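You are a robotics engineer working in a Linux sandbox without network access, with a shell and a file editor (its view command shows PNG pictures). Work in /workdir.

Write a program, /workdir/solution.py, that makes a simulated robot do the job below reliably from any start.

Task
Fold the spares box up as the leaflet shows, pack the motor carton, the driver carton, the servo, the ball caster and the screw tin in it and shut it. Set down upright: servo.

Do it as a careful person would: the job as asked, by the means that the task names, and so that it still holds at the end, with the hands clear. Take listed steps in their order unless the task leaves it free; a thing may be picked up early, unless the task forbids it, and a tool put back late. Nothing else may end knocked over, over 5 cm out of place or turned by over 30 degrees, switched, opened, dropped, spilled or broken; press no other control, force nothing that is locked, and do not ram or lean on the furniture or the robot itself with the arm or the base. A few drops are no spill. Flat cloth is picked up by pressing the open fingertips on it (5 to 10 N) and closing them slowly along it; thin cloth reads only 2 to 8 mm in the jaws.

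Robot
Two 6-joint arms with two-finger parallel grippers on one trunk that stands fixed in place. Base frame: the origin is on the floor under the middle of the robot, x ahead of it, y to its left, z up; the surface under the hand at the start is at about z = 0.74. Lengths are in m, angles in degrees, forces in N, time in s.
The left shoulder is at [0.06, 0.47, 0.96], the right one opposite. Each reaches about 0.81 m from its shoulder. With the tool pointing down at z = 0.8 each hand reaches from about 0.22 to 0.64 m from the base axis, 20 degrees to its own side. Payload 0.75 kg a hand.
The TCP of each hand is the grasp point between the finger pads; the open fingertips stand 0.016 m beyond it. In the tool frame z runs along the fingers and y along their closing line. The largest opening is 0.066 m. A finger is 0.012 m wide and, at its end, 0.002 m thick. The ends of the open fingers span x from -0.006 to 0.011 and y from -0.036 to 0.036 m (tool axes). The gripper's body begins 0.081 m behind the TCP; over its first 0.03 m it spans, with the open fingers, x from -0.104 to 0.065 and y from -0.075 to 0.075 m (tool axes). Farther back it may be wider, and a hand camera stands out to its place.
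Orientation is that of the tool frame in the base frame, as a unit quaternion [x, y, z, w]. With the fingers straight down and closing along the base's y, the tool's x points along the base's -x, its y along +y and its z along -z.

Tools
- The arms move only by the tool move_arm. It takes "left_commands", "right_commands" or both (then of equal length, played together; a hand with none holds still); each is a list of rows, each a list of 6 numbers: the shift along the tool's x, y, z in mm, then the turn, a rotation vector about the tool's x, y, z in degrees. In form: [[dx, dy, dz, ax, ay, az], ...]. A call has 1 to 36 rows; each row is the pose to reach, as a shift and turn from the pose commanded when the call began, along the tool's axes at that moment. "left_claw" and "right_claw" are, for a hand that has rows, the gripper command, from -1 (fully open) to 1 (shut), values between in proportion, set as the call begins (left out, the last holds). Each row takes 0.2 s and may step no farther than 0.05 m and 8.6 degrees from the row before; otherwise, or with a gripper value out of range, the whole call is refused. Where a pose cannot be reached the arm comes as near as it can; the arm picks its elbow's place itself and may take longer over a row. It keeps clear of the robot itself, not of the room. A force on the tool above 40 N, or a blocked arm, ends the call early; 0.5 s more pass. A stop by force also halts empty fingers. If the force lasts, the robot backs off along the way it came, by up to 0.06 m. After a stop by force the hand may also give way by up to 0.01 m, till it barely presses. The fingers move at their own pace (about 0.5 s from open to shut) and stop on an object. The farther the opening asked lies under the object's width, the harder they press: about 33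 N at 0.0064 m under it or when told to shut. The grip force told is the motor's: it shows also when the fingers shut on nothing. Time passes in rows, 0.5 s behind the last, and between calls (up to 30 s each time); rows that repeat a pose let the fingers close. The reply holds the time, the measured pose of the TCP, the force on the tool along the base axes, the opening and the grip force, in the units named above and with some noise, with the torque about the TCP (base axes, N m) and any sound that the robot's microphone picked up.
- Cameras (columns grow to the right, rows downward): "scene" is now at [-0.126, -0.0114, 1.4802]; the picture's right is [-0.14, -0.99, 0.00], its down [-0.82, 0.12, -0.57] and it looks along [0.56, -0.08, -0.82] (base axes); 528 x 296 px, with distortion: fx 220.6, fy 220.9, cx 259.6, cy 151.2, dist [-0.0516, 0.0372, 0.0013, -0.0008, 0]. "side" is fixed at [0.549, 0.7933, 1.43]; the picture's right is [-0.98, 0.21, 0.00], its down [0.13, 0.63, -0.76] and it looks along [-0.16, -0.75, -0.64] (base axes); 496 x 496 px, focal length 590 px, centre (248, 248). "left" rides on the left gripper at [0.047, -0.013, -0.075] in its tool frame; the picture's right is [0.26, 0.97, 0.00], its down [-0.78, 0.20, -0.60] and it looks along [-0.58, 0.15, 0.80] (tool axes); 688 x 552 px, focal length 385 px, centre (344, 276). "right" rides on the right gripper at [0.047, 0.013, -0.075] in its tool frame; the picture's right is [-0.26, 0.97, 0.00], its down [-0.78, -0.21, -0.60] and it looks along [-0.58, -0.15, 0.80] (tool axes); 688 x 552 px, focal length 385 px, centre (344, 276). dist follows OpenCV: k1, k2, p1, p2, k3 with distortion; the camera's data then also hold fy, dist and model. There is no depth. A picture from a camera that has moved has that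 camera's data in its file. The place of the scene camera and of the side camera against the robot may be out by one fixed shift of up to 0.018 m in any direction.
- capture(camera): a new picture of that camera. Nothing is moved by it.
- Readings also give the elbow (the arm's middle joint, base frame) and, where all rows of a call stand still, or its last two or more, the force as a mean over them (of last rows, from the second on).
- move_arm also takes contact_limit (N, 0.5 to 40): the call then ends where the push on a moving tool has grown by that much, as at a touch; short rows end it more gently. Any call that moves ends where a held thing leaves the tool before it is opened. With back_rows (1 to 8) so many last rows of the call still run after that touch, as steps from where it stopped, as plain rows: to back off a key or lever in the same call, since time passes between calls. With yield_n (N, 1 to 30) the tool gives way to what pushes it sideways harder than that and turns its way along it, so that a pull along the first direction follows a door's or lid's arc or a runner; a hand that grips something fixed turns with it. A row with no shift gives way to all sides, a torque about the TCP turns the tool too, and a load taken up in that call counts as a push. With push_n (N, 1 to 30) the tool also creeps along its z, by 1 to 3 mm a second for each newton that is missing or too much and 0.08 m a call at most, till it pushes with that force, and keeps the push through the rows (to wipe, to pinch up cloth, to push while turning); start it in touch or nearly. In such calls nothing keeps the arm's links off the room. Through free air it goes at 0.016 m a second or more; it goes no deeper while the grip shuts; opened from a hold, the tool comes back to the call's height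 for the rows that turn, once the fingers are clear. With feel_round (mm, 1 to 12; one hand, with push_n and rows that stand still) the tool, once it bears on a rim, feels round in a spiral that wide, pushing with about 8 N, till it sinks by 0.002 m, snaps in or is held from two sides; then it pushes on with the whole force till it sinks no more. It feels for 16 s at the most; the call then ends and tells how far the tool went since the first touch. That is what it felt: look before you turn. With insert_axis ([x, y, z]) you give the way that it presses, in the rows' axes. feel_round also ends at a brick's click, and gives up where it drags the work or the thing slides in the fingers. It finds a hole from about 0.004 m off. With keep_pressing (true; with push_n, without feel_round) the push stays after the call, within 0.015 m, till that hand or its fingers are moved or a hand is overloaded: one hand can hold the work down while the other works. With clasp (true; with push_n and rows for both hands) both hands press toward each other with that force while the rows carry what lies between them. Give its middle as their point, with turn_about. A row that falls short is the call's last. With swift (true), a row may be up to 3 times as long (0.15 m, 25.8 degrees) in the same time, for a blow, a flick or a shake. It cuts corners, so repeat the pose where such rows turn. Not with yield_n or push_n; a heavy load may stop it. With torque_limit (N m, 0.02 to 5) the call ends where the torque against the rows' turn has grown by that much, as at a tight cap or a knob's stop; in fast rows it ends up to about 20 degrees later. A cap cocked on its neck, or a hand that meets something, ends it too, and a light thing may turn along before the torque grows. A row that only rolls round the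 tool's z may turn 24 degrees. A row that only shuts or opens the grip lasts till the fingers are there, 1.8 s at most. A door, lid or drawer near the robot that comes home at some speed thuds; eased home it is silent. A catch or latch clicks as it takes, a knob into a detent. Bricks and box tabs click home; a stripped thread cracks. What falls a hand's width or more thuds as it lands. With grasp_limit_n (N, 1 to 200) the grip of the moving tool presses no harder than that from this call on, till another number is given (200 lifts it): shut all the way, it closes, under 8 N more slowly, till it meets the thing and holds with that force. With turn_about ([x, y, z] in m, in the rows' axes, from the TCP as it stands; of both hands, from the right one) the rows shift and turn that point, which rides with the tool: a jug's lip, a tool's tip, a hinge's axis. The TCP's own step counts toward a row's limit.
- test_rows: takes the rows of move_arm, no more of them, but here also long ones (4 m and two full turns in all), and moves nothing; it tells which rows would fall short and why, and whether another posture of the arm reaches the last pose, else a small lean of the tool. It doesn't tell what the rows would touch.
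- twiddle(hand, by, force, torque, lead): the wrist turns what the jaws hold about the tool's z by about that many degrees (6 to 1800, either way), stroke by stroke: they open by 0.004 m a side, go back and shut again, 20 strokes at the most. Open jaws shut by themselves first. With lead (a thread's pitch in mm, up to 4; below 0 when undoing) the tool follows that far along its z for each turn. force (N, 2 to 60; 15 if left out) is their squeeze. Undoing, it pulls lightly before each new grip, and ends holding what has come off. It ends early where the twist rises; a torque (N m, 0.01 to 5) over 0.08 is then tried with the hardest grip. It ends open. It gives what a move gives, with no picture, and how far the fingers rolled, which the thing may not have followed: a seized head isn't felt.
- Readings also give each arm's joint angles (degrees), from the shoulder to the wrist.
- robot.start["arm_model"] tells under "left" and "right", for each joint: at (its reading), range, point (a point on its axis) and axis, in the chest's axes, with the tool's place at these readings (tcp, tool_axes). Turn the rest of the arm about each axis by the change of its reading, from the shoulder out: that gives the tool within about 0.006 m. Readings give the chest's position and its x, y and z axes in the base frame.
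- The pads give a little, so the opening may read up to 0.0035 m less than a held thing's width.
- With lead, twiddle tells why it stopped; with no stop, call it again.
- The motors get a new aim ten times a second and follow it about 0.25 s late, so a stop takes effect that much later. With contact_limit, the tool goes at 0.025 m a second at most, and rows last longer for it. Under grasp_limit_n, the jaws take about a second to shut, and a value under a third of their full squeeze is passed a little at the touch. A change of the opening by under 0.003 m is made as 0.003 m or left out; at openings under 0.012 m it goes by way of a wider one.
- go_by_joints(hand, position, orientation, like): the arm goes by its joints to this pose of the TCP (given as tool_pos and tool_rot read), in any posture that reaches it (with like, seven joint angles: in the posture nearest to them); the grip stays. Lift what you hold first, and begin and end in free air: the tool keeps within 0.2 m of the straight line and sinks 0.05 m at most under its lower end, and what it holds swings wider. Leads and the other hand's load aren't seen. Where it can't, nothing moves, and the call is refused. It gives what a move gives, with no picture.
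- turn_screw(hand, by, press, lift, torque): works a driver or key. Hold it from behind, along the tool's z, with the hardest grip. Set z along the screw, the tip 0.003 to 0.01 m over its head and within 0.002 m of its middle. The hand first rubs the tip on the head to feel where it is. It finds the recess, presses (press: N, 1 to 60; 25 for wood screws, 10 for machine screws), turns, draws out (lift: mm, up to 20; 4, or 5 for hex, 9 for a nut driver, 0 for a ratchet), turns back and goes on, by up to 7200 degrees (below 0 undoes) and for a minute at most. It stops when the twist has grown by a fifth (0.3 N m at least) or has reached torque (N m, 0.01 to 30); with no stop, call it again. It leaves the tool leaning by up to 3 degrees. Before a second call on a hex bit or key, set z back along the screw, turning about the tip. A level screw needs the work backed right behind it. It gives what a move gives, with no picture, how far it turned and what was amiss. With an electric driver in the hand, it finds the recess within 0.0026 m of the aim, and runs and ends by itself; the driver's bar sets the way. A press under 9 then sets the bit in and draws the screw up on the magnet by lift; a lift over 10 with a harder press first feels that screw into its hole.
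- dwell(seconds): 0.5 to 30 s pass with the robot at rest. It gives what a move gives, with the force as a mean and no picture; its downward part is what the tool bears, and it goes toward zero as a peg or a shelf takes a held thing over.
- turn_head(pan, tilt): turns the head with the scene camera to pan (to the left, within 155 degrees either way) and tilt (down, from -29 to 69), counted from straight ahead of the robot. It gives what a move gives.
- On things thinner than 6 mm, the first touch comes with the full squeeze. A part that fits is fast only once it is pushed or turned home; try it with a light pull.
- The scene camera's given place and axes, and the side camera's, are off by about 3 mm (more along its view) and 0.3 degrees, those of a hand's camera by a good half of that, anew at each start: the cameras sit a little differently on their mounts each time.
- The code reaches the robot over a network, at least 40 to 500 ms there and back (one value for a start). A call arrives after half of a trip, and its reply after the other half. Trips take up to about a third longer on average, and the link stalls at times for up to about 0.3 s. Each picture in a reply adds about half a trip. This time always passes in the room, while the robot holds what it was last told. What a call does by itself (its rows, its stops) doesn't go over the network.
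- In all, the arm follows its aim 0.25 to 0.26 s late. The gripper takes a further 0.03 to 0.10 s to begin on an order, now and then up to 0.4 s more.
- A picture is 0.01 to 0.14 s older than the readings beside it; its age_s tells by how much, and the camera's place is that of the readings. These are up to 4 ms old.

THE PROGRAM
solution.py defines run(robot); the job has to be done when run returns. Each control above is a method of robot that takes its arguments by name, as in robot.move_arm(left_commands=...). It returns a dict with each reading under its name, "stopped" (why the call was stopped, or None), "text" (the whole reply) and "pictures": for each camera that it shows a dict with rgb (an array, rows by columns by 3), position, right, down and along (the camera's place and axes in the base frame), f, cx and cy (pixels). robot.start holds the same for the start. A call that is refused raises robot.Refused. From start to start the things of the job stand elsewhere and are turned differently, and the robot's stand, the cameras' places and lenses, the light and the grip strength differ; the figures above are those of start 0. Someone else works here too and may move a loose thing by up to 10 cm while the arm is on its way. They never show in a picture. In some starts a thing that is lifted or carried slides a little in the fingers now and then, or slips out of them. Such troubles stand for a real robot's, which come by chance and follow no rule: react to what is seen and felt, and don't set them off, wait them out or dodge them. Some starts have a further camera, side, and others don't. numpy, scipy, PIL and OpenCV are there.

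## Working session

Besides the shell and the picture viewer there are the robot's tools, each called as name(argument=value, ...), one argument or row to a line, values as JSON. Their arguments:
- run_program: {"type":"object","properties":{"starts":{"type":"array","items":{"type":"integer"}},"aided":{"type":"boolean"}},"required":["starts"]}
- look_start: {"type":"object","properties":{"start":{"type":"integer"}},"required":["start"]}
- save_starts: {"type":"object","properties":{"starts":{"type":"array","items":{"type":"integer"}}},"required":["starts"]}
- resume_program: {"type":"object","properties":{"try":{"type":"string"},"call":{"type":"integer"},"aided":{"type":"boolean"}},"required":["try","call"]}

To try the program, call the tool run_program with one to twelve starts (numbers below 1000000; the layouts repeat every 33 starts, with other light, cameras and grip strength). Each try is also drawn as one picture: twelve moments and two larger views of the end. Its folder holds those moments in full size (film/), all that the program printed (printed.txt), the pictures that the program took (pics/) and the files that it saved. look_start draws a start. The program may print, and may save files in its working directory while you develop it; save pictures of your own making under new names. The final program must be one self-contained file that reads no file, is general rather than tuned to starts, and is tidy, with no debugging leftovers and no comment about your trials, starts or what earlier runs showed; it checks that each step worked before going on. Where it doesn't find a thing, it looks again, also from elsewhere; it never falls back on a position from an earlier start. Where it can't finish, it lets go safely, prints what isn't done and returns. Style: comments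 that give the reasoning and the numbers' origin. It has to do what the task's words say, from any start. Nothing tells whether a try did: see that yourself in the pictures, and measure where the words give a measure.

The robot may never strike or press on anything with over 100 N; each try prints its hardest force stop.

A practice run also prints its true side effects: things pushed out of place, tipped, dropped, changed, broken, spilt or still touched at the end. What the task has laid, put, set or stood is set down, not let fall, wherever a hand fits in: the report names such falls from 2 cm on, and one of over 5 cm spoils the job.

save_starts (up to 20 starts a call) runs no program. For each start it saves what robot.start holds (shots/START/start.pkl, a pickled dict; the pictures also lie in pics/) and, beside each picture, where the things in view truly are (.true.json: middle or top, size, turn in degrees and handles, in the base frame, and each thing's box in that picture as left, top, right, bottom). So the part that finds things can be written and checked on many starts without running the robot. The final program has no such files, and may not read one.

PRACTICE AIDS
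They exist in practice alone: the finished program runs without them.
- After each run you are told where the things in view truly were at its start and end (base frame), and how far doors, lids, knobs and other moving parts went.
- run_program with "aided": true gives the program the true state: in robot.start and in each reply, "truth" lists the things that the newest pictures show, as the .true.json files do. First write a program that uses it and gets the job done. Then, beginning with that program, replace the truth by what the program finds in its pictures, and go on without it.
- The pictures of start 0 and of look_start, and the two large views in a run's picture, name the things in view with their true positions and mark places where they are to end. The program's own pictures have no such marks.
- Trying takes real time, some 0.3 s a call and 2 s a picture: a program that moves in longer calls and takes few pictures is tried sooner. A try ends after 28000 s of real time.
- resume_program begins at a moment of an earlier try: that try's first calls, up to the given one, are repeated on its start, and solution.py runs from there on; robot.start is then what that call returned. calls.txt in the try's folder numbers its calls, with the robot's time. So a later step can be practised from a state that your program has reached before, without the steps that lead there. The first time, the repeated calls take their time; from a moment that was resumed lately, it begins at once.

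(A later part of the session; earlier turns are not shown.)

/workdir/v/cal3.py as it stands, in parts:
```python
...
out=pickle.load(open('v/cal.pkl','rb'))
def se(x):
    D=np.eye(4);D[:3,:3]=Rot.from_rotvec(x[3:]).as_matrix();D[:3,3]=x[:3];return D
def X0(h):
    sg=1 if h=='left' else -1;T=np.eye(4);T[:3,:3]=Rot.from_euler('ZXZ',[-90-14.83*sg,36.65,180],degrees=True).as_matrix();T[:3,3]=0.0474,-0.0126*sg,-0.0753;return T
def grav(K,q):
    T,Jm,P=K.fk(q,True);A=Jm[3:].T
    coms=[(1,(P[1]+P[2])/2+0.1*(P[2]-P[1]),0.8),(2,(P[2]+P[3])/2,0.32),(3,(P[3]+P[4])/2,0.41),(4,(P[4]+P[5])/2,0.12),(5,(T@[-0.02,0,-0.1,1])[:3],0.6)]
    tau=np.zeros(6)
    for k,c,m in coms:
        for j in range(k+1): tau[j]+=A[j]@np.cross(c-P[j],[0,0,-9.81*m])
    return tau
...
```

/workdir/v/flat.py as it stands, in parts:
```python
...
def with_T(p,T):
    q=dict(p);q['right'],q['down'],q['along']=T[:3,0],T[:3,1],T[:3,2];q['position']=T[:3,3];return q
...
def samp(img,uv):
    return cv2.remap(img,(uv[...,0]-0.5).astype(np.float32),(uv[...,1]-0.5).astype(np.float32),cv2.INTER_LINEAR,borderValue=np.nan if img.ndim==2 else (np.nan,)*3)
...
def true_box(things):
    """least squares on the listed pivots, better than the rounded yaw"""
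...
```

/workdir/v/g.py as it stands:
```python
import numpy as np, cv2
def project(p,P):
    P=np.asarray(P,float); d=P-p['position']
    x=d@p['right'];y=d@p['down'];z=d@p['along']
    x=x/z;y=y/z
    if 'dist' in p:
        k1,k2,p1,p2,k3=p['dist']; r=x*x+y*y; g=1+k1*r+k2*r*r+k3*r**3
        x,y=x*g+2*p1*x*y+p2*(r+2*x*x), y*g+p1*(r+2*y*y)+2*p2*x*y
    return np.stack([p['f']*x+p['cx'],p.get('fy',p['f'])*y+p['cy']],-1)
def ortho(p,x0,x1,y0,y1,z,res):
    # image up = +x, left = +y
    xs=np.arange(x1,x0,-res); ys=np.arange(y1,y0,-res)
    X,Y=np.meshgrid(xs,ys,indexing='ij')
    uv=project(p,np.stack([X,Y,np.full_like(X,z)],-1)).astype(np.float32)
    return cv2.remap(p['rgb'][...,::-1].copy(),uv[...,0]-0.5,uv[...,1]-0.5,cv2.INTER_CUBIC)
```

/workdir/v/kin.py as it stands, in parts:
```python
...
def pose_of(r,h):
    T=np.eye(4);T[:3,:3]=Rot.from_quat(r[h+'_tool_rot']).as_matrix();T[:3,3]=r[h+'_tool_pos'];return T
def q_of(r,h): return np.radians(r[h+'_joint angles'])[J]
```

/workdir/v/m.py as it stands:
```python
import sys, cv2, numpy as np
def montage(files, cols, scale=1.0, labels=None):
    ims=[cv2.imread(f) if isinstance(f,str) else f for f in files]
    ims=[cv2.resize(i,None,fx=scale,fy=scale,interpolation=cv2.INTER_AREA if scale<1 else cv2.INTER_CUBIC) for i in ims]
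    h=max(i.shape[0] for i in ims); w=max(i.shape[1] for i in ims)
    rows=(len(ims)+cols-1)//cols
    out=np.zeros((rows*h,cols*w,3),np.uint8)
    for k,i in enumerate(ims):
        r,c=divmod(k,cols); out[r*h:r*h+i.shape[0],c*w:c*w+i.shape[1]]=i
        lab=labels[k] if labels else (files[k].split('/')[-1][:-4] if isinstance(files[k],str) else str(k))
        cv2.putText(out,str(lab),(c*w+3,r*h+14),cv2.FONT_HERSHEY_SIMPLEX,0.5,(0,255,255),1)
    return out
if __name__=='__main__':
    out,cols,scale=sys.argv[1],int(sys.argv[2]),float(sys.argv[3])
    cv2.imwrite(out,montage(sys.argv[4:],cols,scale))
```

run_program(
  starts=[15],
)

```text
start 15: the program ran to its end; ended at 64 s after 46 calls; force stops 0; side effects: none; picture: runs/006_start15/film.png
truly, at the start (base frame, m): spares box middle [0.398, 0.004, 0.741], turned 11.0 degrees; motor carton middle [0.591, -0.226, 0.755], turned -20.0 degrees; spares box inside top [0.398, 0.006, 0.743], turned 11.0 degrees; driver carton middle [0.447, -0.222, 0.749], turned -128.0 degrees; servo middle [0.388, -0.228, 0.755], turned -94.0 degrees; ball caster middle [0.555, -0.151, 0.751], turned -4.0 degrees; screw tin middle [0.309, -0.207, 0.75], turned -152.0 degrees; spares box back wall middle [0.38, 0.102, 0.741], turned to -0.0 degrees (shut 90.0, open 0.0); spares box left side middle [0.286, -0.017, 0.741], turned to 0.0 degrees (shut 90.0, open 0.0); spares box left back ear middle [0.268, 0.08, 0.741], turned to 0.0 degrees (shut 90.0, open 0.0); spares box front wall middle [0.417, -0.093, 0.741], turned to -0.0 degrees (shut 90.0, open 0.0); spares box right side middle [0.511, 0.026, 0.741], turned to 0.0 degrees (shut 90.0, open 0.0); spares box left front ear middle [0.305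, -0.117, 0.741], turned to -0.0 degrees (shut 90.0, open 0.0); spares box lid middle [0.363, 0.194, 0.741], turned to 0.0 degrees (shut 90.0, open 0.0); spares box right back ear middle [0.492, 0.123, 0.741], turned to 0.0 degrees (shut 90.0, open 0.0); spares box wall top middle [0.422, -0.119, 0.741], turned to -0.0 degrees (shut 90.0, open 0.0)
truly, at the end (base frame, m): spares box middle [0.398, 0.004, 0.741], turned 11.0 degrees; motor carton middle [0.591, -0.226, 0.755], turned -20.0 degrees; spares box inside top [0.398, 0.006, 0.743], turned 11.0 degrees; driver carton middle [0.447, -0.222, 0.749], turned -128.0 degrees; servo middle [0.388, -0.228, 0.755], turned -94.0 degrees; ball caster middle [0.555, -0.151, 0.751], turned -4.0 degrees; screw tin middle [0.309, -0.207, 0.75], turned -152.0 degrees; spares box left back ear middle [0.268, 0.08, 0.741], turned to 0.0 degrees (shut 90.0, open 0.0); spares box front wall middle [0.417, -0.093, 0.741], turned to -0.0 degrees (shut 90.0, open 0.0); spares box left side middle [0.286, -0.017, 0.741], turned to 0.0 degrees (shut 90.0, open 0.0); spares box left front ear middle [0.305, -0.117, 0.741], turned to -0.0 degrees (shut 90.0, open 0.0); spares box wall top middle [0.422, -0.119, 0.741], turned to -0.0 degrees (shut 90.0, open 0.0); spares box inner wall middle [0.426, -0.144, 0.741], turned to 0.0 degrees (shut 90.0, open 0.0); spares box left lid wing middle [0.26, 0.178, 0.741], turned to 0.0 degrees (shut 90.0, open 0.0); spares box back wall middle [0.38, 0.102, 0.741], turned to -0.0 degrees (shut 90.0, open 0.0); spares box right side middle [0.511, 0.026, 0.741], turned to 0.0 degrees (shut 90.0, open 0.0)
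truly, parts that move: spares box back wall turns from 90 (shut) to 0 (open) degrees: -0 at the start, -0 to -0 on the way, -0 at the end; spares box left side turns from 90 (shut) to 0 (open) degrees: 0 at the start, 0 to 0 on the way, 0 at the end; spares box left back ear turns from 90 (shut) to 0 (open) degrees: 0 at the start, 0 to 0 on the way, 0 at the end; spares box front wall turns from 90 (shut) to 0 (open) degrees: -0 at the start, -0 to -0 on the way, -0 at the end; spares box right side turns from 90 (shut) to 0 (open) degrees: 0 at the start, 0 to 0 on the way, 0 at the end; spares box left front ear turns from 90 (shut) to 0 (open) degrees: -0 at the start, -0 to -0 on the way, -0 at the end; spares box lid turns from 90 (shut) to 0 (open) degrees: 0 at the start, 0 to 0 on the way, 0 at the end; spares box right back ear turns from 90 (shut) to 0 (open) degrees: 0 at the start, 0 to 0 on the way, 0 at the end
] [-8.4, -10.2, 2.7] None
go 11.6 [ 51.11  22.83 104.39  -4.99  25.23  11.28] [-0.24  0.06 -1.07 -0.03 -0.19 -0.6 ] [-8.0, -9.5, 3.4] None
go 12.5 [ 50.16  23.94 103.27  -6.02  24.33  10.05] [-0.29 -0.04 -0.95  0.01 -0.29 -0.38] [-9.1, -10.0, 3.5] None
go 13.5 [ 49.09  25.02 102.18  -6.88  23.36   9.  ] [-0.22 -0.13 -0.86 -0.13 -0.33 -0.33] [-8.5, -9.7, 3.5] None
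go 14.4 [ 48.74  25.48 101.55  -7.09  23.45   8.28] [-0.18 -0.29 -0.53 -0.22 -0.71  0.09] [-8.5, -9.6, 3.7] None
go 15.3 [ 48.49  25.64 101.51  -7.3   22.87   8.04] [-0.23 -0.15 -0.79 -0.31 -0.44  0.03] [-9.4, -10.1, 4.1] None
go 16.3 [ 48.4   25.64 101.5   -7.17  22.72   7.96] [-0.14 -0.17 -0.76 -0.44 -0.28  0.11] [-8.4, -7.5, 3.3] None
go 17.3 [ 49.82  25.65 102.32  -6.6   23.74  10.39] [ 0.04 -1.76  0.    0.58  0.29 -0.72] [5.7, 5.7, -3.6] None
go 18.3 [ 50.69  25.52 103.11  -5.2   25.08  10.67] [ 0.17 -2.63  0.21  0.19 -0.05 -0.  ] [8.7, 11.5, -7.1] None
go 19.2 [ 51.73  24.45 104.15  -4.25  25.79  11.65] [ 0.13 -2.56  0.17  0.23  0.25  0.03] [10.0, 10.3, -6.9] None
go 20.3 [ 52.8   23.36 105.26  -3.26  26.92  12.87] [ 0.06 -2.47  0.06  0.24  0.11 -0.2 ] [7.2, 9.9, -7.0] None
go 21.4 [ 47.2   27.06 100.    -8.65  21.58   6.84] [-0.33 -0.17 -0.67 -0.36 -0.54 -0.16] [-9.0, -9.8, 2.7] None
dw 32.1 [47.02 27.48 99.43 -8.8  21.42  6.8 ] [-0.16 -0.6  -0.1  -0.22 -0.38 -0.12] [-4.2, -4.2, 3.1] None
gj 33.9 [ 58.6   20.72 109.56 -49.78  12.88  58.92] [ 0.18 -2.53  0.36 -1.83 -0.49  1.83] [7.8, 13.3, -5.5] None
gj 37.6 [ 84.76  25.97 131.64  44.94 -62.99 -15.78] [ 0.3  -0.12  0.04  0.24 -0.31 -0.25] [1.4, -2.0, 5.9] None
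go 39.4 [ 58.68  20.53 109.84 -50.15  12.82  59.22] [ 0.09 -2.34  0.09 -1.47 -0.42  1.55] [6.6, 9.4, -5.5] None
go 42.8 [ 58.76  20.42 110.12 -52.38  12.53 106.14] [ 0.02 -2.23 -0.17  0.68 -0.18 -0.29] [6.6, 11.8, -7.0] None
go 46.3 [ 58.7   20.35 110.13 -51.81  12.06 150.77] [ 0.07 -2.17 -0.18  0.    0.25  0.17] [4.8, 11.3, -4.3] None
go 49.1 [ 58.69  20.28 110.19 -51.79  12.15 150.95] [ 0.08 -2.09 -0.24 -0.02  0.16 -0.  ] [5.2, 8.3, -5.0] None
go 53.8 [ 58.69  20.15 110.21 -50.94  12.42  59.94] [ 0.09 -1.96 -0.27 -0.72 -0.03  0.86] [3.8, 2.4, -4.7] None
go 57.3 [ 58.75  20.05 110.24 -50.16  12.46  14.4 ] [ 0.03 -1.86 -0.31 -1.62 -0.05  1.52] [1.4, 1.8, -4.8] None
go 60.7 [ 58.78  19.98 110.19 -51.29  12.5  -29.39] [ 0.01 -1.79 -0.25 -0.74 -0.1   0.57] [1.5, 0.8, -5.4] None
go 63.4 [ 58.79  19.94 110.16 -51.07  12.55 -29.6 ] [ 0.   -1.75 -0.21 -0.95 -0.15  0.77] [3.6, 3.9, -5.2] None
```

```bash
cd /workdir; d=$(ls -d runs/* | tail -1); grep -v "^left\|^right\|^chest\|^head" $d/printed.txt; python3 v/m.py v/a.png 4 0.7 $(ls $d/pics/*left.png | tail -8)
```

```text
gj 2.4 [ 16.38 -17.83 121.39   0.03  78.15  16.33] [-0.14 -1.53  0.13 -0.02 -0.27 -0.13] [11.5, -4.5, 2.7] None
gj 4.7 [ 49.85  24.09 102.18  -6.65  24.56  10.54] [ 0.02 -0.2   0.14  0.63 -0.53 -0.86] [1.8, 1.2, 5.9] None
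clock: 4.7
go 5.6 [ 52.49  23.28 105.22  -2.9   26.74  11.98] [ 0.37 -2.39  0.1  -0.11  0.29  0.69] [9.2, 10.7, -6.9] None
go 6.8 [ 53.21  22.6  106.04  -2.97  27.07  13.42] [ 0.15 -2.21 -0.22  0.45  0.47 -0.25] [8.8, 10.7, -7.0] None
go 7.7 [ 53.69  22.19 106.43  -2.23  27.55  13.46] [ 0.17 -2.3  -0.11  0.22  0.49  0.21] [9.2, 11.3, -6.5] None
go 8.6 [ 53.71  22.14 106.52  -2.24  27.51  13.49] [ 0.15 -2.25 -0.2   0.23  0.52  0.18] [8.4, 10.4, -6.6] None
go 9.6 [ 53.07  22.1  106.2   -2.82  27.36  12.42] [-0.21 -1.21 -0.88 -0.19 -0.33  0.26] [-3.8, -4.9, -2.5] None
go 10.6 [ 52.13  22.09 105.07  -3.96  26.63  12.09] [-0.26 -0.2  -0.75 -0.06 -0.59 -0.41] [-8.4, -10.2, 2.7] None
go 11.6 [ 51.11  22.83 104.39  -4.99  25.23  11.28] [-0.24  0.06 -1.07 -0.03 -0.19 -0.6 ] [-8.0, -9.5, 3.4] None
go 12.5 [ 50.16  23.94 103.27  -6.02  24.33  10.05] [-0.29 -0.04 -0.95  0.01 -0.29 -0.38] [-9.1, -10.0, 3.5] None
go 13.5 [ 49.09  25.02 102.18  -6.88  23.36   9.  ] [-0.22 -0.13 -0.86 -0.13 -0.33 -0.33] [-8.5, -9.7, 3.5] None
go 14.4 [ 48.74  25.48 101.55  -7.09  23.45   8.28] [-0.18 -0.29 -0.53 -0.22 -0.71  0.09] [-8.5, -9.6, 3.7] None
go 15.3 [ 48.49  25.64 101.51  -7.3   22.87   8.04] [-0.23 -0.15 -0.79 -0.31 -0.44  0.03] [-9.4, -10.1, 4.1] None
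go 16.3 [ 48.4   25.64 101.5   -7.17  22.72   7.96] [-0.14 -0.17 -0.76 -0.44 -0.28  0.11] [-8.4, -7.5, 3.3] None
go 17.3 [ 49.82  25.65 102.32  -6.6   23.74  10.39] [ 0.04 -1.76  0.    0.58  0.29 -0.72] [5.7, 5.7, -3.6] None
go 18.3 [ 50.69  25.52 103.11  -5.2   25.08  10.67] [ 0.17 -2.63  0.21  0.19 -0.05 -0.  ] [8.7, 11.5, -7.1] None
go 19.2 [ 51.73  24.45 104.15  -4.25  25.79  11.65] [ 0.13 -2.56  0.17  0.23  0.25  0.03] [10.0, 10.3, -6.9] None
go 20.3 [ 52.8   23.36 105.26  -3.26  26.92  12.87] [ 0.06 -2.47  0.06  0.24  0.11 -0.2 ] [7.2, 9.9, -7.0] None
go 21.4 [ 47.2   27.06 100.    -8.65  21.58   6.84] [-0.33 -0.17 -0.67 -0.36 -0.54 -0.16] [-9.0, -9.8, 2.7] None
dw 32.1 [47.02 27.48 99.43 -8.8  21.42  6.8 ] [-0.16 -0.6  -0.1  -0.22 -0.38 -0.12] [-4.2, -4.2, 3.1] None
gj 33.9 [ 58.6   20.72 109.56 -49.78  12.88  58.92] [ 0.18 -2.53  0.36 -1.83 -0.49  1.83] [7.8, 13.3, -5.5] None
gj 37.6 [ 84.76  25.97 131.64  44.94 -62.99 -15.78] [ 0.3  -0.12  0.04  0.24 -0.31 -0.25] [1.4, -2.0, 5.9] None
go 39.4 [ 58.68  20.53 109.84 -50.15  12.82  59.22] [ 0.09 -2.34  0.09 -1.47 -0.42  1.55] [6.6, 9.4, -5.5] None
go 42.8 [ 58.76  20.42 110.12 -52.38  12.53 106.14] [ 0.02 -2.23 -0.17  0.68 -0.18 -0.29] [6.6, 11.8, -7.0] None
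go 46.3 [ 58.7   20.35 110.13 -51.81  12.06 150.77] [ 0.07 -2.17 -0.18  0.    0.25  0.17] [4.8, 11.3, -4.3] None
go 49.1 [ 58.69  20.28 110.19 -51.79  12.15 150.95] [ 0.08 -2.09 -0.24 -0.02  0.16 -0.  ] [5.2, 8.3, -5.0] None
go 53.8 [ 58.69  20.15 110.21 -50.94  12.42  59.94] [ 0.09 -1.96 -0.27 -0.72 -0.03  0.86] [3.8, 2.4, -4.7] None
go 57.3 [ 58.75  20.05 110.24 -50.16  12.46  14.4 ] [ 0.03 -1.86 -0.31 -1.62 -0.05  1.52] [1.4, 1.8, -4.8] None
go 60.7 [ 58.78  19.98 110.19 -51.29  12.5  -29.39] [ 0.01 -1.79 -0.25 -0.74 -0.1   0.57] [1.5, 0.8, -5.4] None
go 63.4 [ 58.79  19.94 110.16 -51.07  12.55 -29.6 ] [ 0.   -1.75 -0.21 -0.95 -0.15  0.77] [3.6, 3.9, -5.2] None
```

View /workdir/v/a.png

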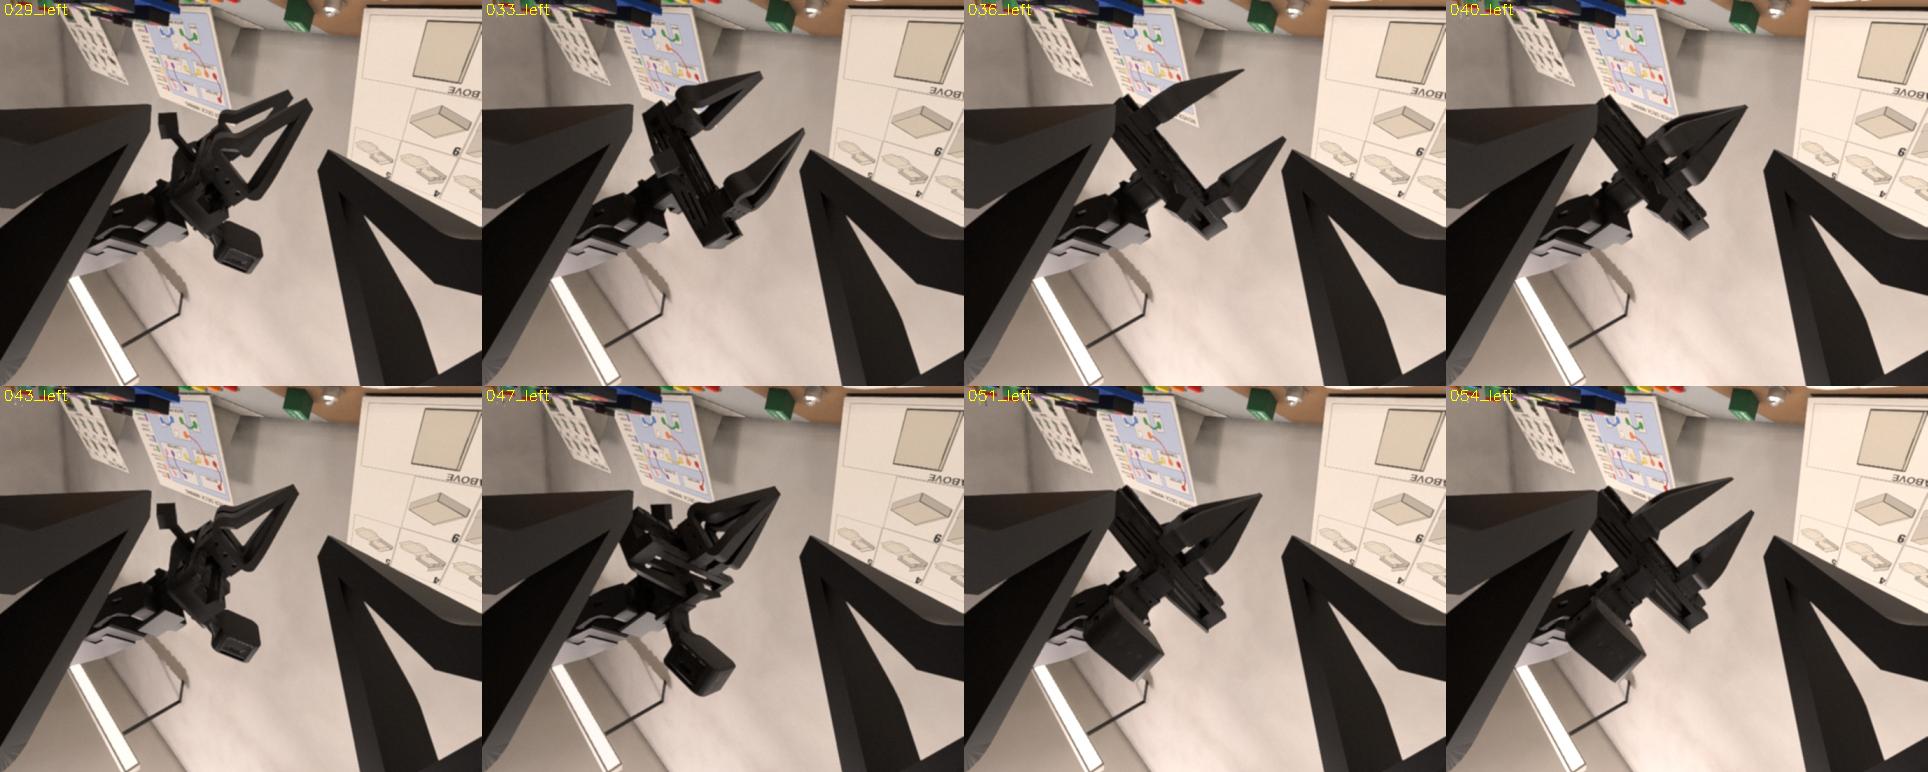

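```bash
cd /workdir; cat > v/fing.py <<'EOF'
import sys;sys.path.insert(0,'v')
from cal3 import *
from m import *
L=pickle.load(open('runs/006_start15/log.pkl','rb'))
o={'left':np.radians([-0.07,0.77,-0.77,-1.4,1.89,-2.74]),'right':np.radians([-0.89,-0.39,0.77,2.82,-0.82,-0.98])}
K={h:Kin(L[0],h) for h in o}
tp=lambda r,h:K[h].fk(K[h].ik(pose_of(r,h),q_of(r,h))[0]+o[h])
R=[r for r in L[1:] if r['pictures']]
ims=[]
for i,pl,c in ((2,'y',0.0),(6,'y',0),(4,'x',0.0),(7,'y',0.0)):
    r=R[i];C=np.linalg.inv(tp(r,'right'))@tp(r,'left')@X0('left')@se(np.array([.0005,.0024,-.001,0,0,0]));print(C[:3,3],r['right_width'])
    res=0.0004;A,Z=np.meshgrid(np.arange(-0.12,0.1,res),np.arange(-0.2,0.04,res))
    P=np.stack([A*0+c,A,Z] if pl=='y' else [A,A*0+c,Z],-1)
    im=np.nan_to_num(samp(r['pictures']['left']['rgb'].astype(np.float32),project(with_T(cam,C),P)))[...,::-1]
    im=(255*(im/255)**0.5).astype(np.uint8).copy()
    for a in range(-120,100,10):
        for z in range(-200,40,10): cv2.circle(im,(int((a+120)/.4),int((z+200)/.4)),2 if a%50==0 and z%50==0 else 1,(0,0,255) if a==0 or z==0 else (255,80,0),-1)
    ims.append(im)
cv2.imwrite('v/a.png',montage(ims[:3],3,1.15))
EOF
python3 v/fing.py
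```

```text
[ 0.24 -0.06 -0.01] 0.066
[-0.24  0.07 -0.01] 0.0
[ 0.06  0.24 -0.01] 0.0
[-0.24  0.07 -0.01] 0.0329
```

View /workdir/v/a.png

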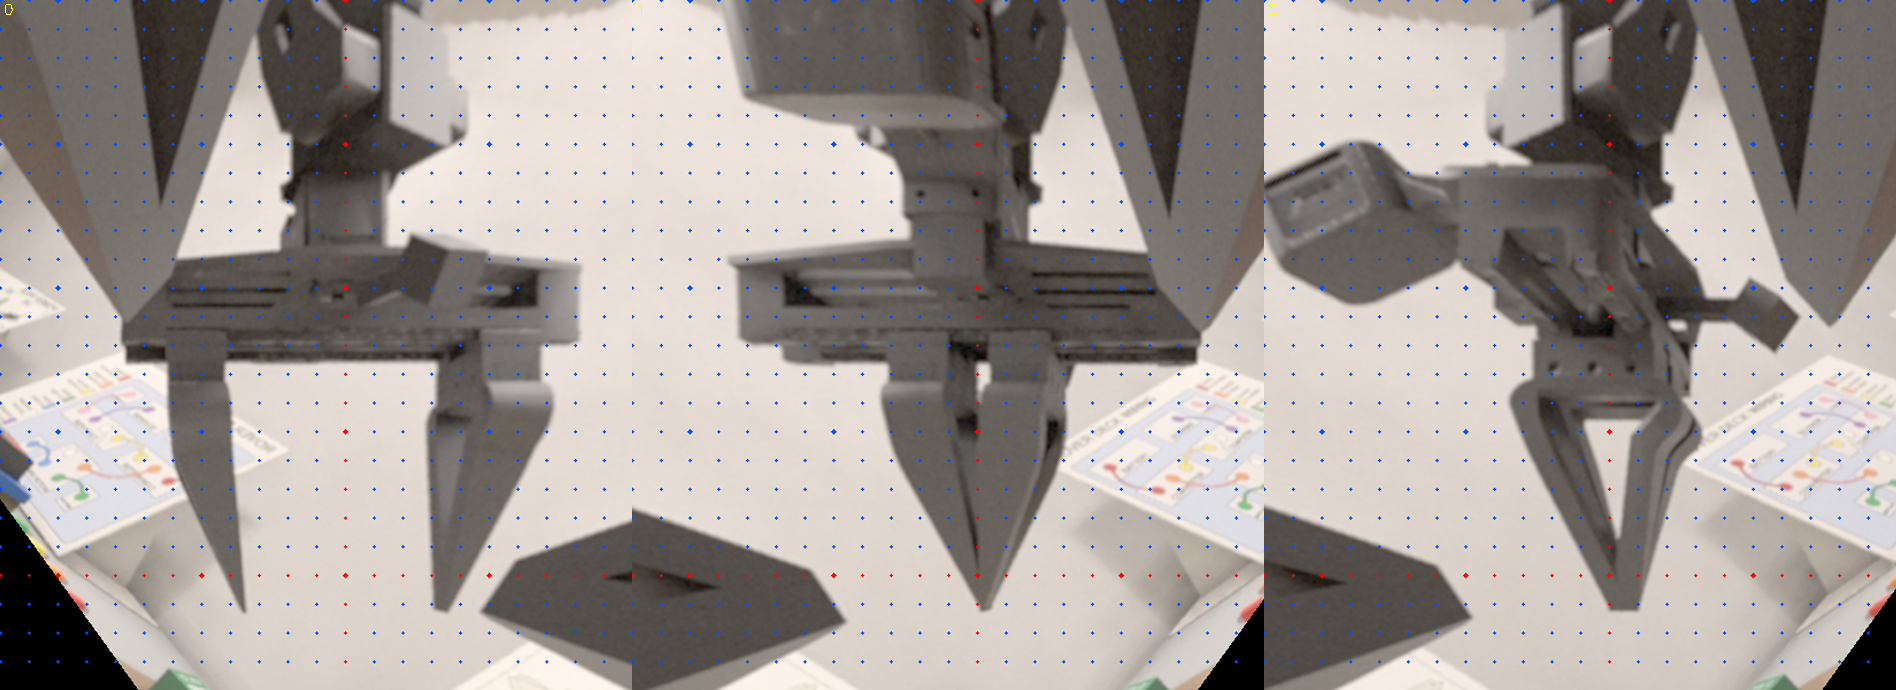

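```bash
cd /workdir
cat >> v/cal3.py <<'EOF'
EOF
cat > v/cal5.py <<'EOF'
import sys;sys.path.insert(0,'v')
from cal3 import *
import copy
def run(use):
  tot=[]
  for s,D in list(out.items())[:2]:
    L=pickle.load(open(f'runs/005_start{s}/log.pkl','rb'));B=true_box(L[0]['truth']+[t for r in L for t in r['truth']])
    for h in('left','right'):
        d=[e for e in D if e['h']==h and e['n']>60];K=d[0]['K']
        for e in d: e['tau']=grav(K,e['q']);e['qq']=K.ik(e['Tr'],e['q'])[0];e['ok']=abs(e['inf']['r'])<1
        def pose(x,e):
            dq=x[:6].copy()
            if 'sag' in use: dq[1:3]+=x[15:17]*e['tau'][1:3]*0.1
            if 'wsag' in use: dq[3:]+=x[17:20]*e['tau'][3:]
            if 'gain' in use: dq+=x[20:26]*(e['q']-np.radians([50,35,80,0,50,0]))
            if 'play' in use: dq+=x[26:32]*np.sign(e['qc']-np.array([0,-1.1*(h=='right'),0,0,0,0]))
            if 'gplay' in use: dq[3:]+=x[37:40]*np.tanh(e['tau'][3:]/0.03)
            T,Jm,P=K.fk(e['qq']+dq,True)
            T[:3,3]+=x[12:15]*0.2
            if 'len' in use: T[:3,3]+=x[32]*(P[2]-P[1])+x[33]*(P[4]-P[2])
            if 'tilt' in use: T=se(np.r_[0,0,0,x[34:36],0])@T;T[:3,3]-=np.cross(np.r_[x[34:36],0],P[1])
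            return T
        def res(x,pr=True):
            R=[]
            for e in d:
                C=np.linalg.inv(B)@pose(x,e)@X0(h)@se(x[6:12]);i=e['inf'];k=e['ok']
                R.append(((project(with_T(cam,C),i['P'][k])-i['tgt'][k])*i['nn'][k]).sum(1))
            if not pr: return R
            return np.concatenate(R+[x[:6]/0.05,x[6:9]/0.002,x[9:12]/0.005,x[12:]/0.02])
        x=least_squares(res,np.zeros(40),x_scale=0.01).x
        R=res(x,False);tot.append(np.sqrt(np.mean(np.concatenate(R)**2)))
        if len(use)>3: print(s,h,np.degrees(x[:6]),x[12:15]*200,'sag',np.degrees(x[15:20]),'gain',x[20:26]*100,'play',np.degrees(x[26:32]),'len',x[32:34]*300,np.degrees(x[34:36]),np.degrees(x[37:]))
  print(use,np.array(tot))
for u in ([],['sag'],['wsag'],['gain'],['play'],['gplay'],['len'],['tilt'],['len','tilt','gain','sag','wsag','play','gplay']): run(u)
EOF
python3 v/cal5.py; python3 - <<'EOF'
import sys;sys.path.insert(0,'/workdir/v')
from g import *; from m import *
import pickle
ims=[]
for s in (1,15):
    p=pickle.load(open(f'/workdir/shots/{s}/start.pkl','rb'))['pictures']['scene']
    im=ortho(p,-0.2,0.5,-0.7,0.7,0.833,0.002)
    im=(255*(im/255)**0.6).astype(np.uint8).copy()
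    for x in range(-200,500,50): cv2.circle(im,(350,(500-x)//2),2,(0,0,255) if x==0 else (255,255,0),-1);cv2.circle(im,(115,(500-x)//2),2,(0,0,255) if x==0 else (255,255,0),-1)
    ims.append(im)
cv2.imwrite('/workdir/v/a.png',montage(ims,2))
EOF
```

```text
[] [0.75 0.69 0.74 0.62]
['sag'] [0.71 0.68 0.71 0.62]
['wsag'] [0.74 0.68 0.72 0.62]
['gain'] [0.65 0.63 0.67 0.6 ]
['play'] [0.72 0.68 0.69 0.6 ]
['gplay'] [0.73 0.68 0.72 0.62]
['len'] [0.74 0.66 0.73 0.61]
['tilt'] [0.61 0.6  0.62 0.54]
15 left [ 0.68  1.63 -0.04 -1.21  1.66 -2.17] [7.51 1.88 2.82] sag [-0.73  0.5   0.33  0.32 -1.17] gain [ 0.92  0.46  0.04 -0.01 -0.03  0.14] play [-0.01  0.    0.01  0.03 -0.01  0.01] len [ 0.92 -0.02] [-0.47 -0.72] [ 0.05 -0.06  0.06]
15 right [-0.96 -0.05  0.11  2.49 -0.59 -0.9 ] [-3.56 -2.95  0.54] sag [-0.25  1.39 -0.04 -0.24  1.18] gain [ 0.34  0.36 -0.12 -0.27 -0.57 -0.27] play [-0.02 -0.01 -0.    0.4   0.    0.02] len [0.02 1.53] [ 0.08 -0.45] [ 0.02 -0.09  0.11]
48 left [ 0.72  1.2   0.33 -1.19  1.71 -1.9 ] [10.08 -0.33  1.07] sag [-0.67  0.14  0.42 -0.02 -1.15] gain [ 1.01  0.75  0.04  0.15 -0.05  0.21] play [ 0.01 -0.01 -0.    0.04  0.02  0.01] len [-0.95 -0.61] [-0.39 -0.63] [ 0.02 -0.01  0.01]
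48 right [-0.91  0.18  1.01  2.51 -0.93 -0.87] [-3.64 -3.12 -0.07] sag [-0.86  0.33 -0.35  0.25 -0.01] gain [-0.07  0.27 -0.67  0.02 -0.33 -0.19] play [-0.01  0.01  0.02  0.4   0.04 -0.02] len [1.53 2.45] [ 0.13 -0.51] [ 0.1  -0.08 -0.  ]
['len', 'tilt', 'gain', 'sag', 'wsag', 'play', 'gplay'] [0.49 0.48 0.53 0.46]
```

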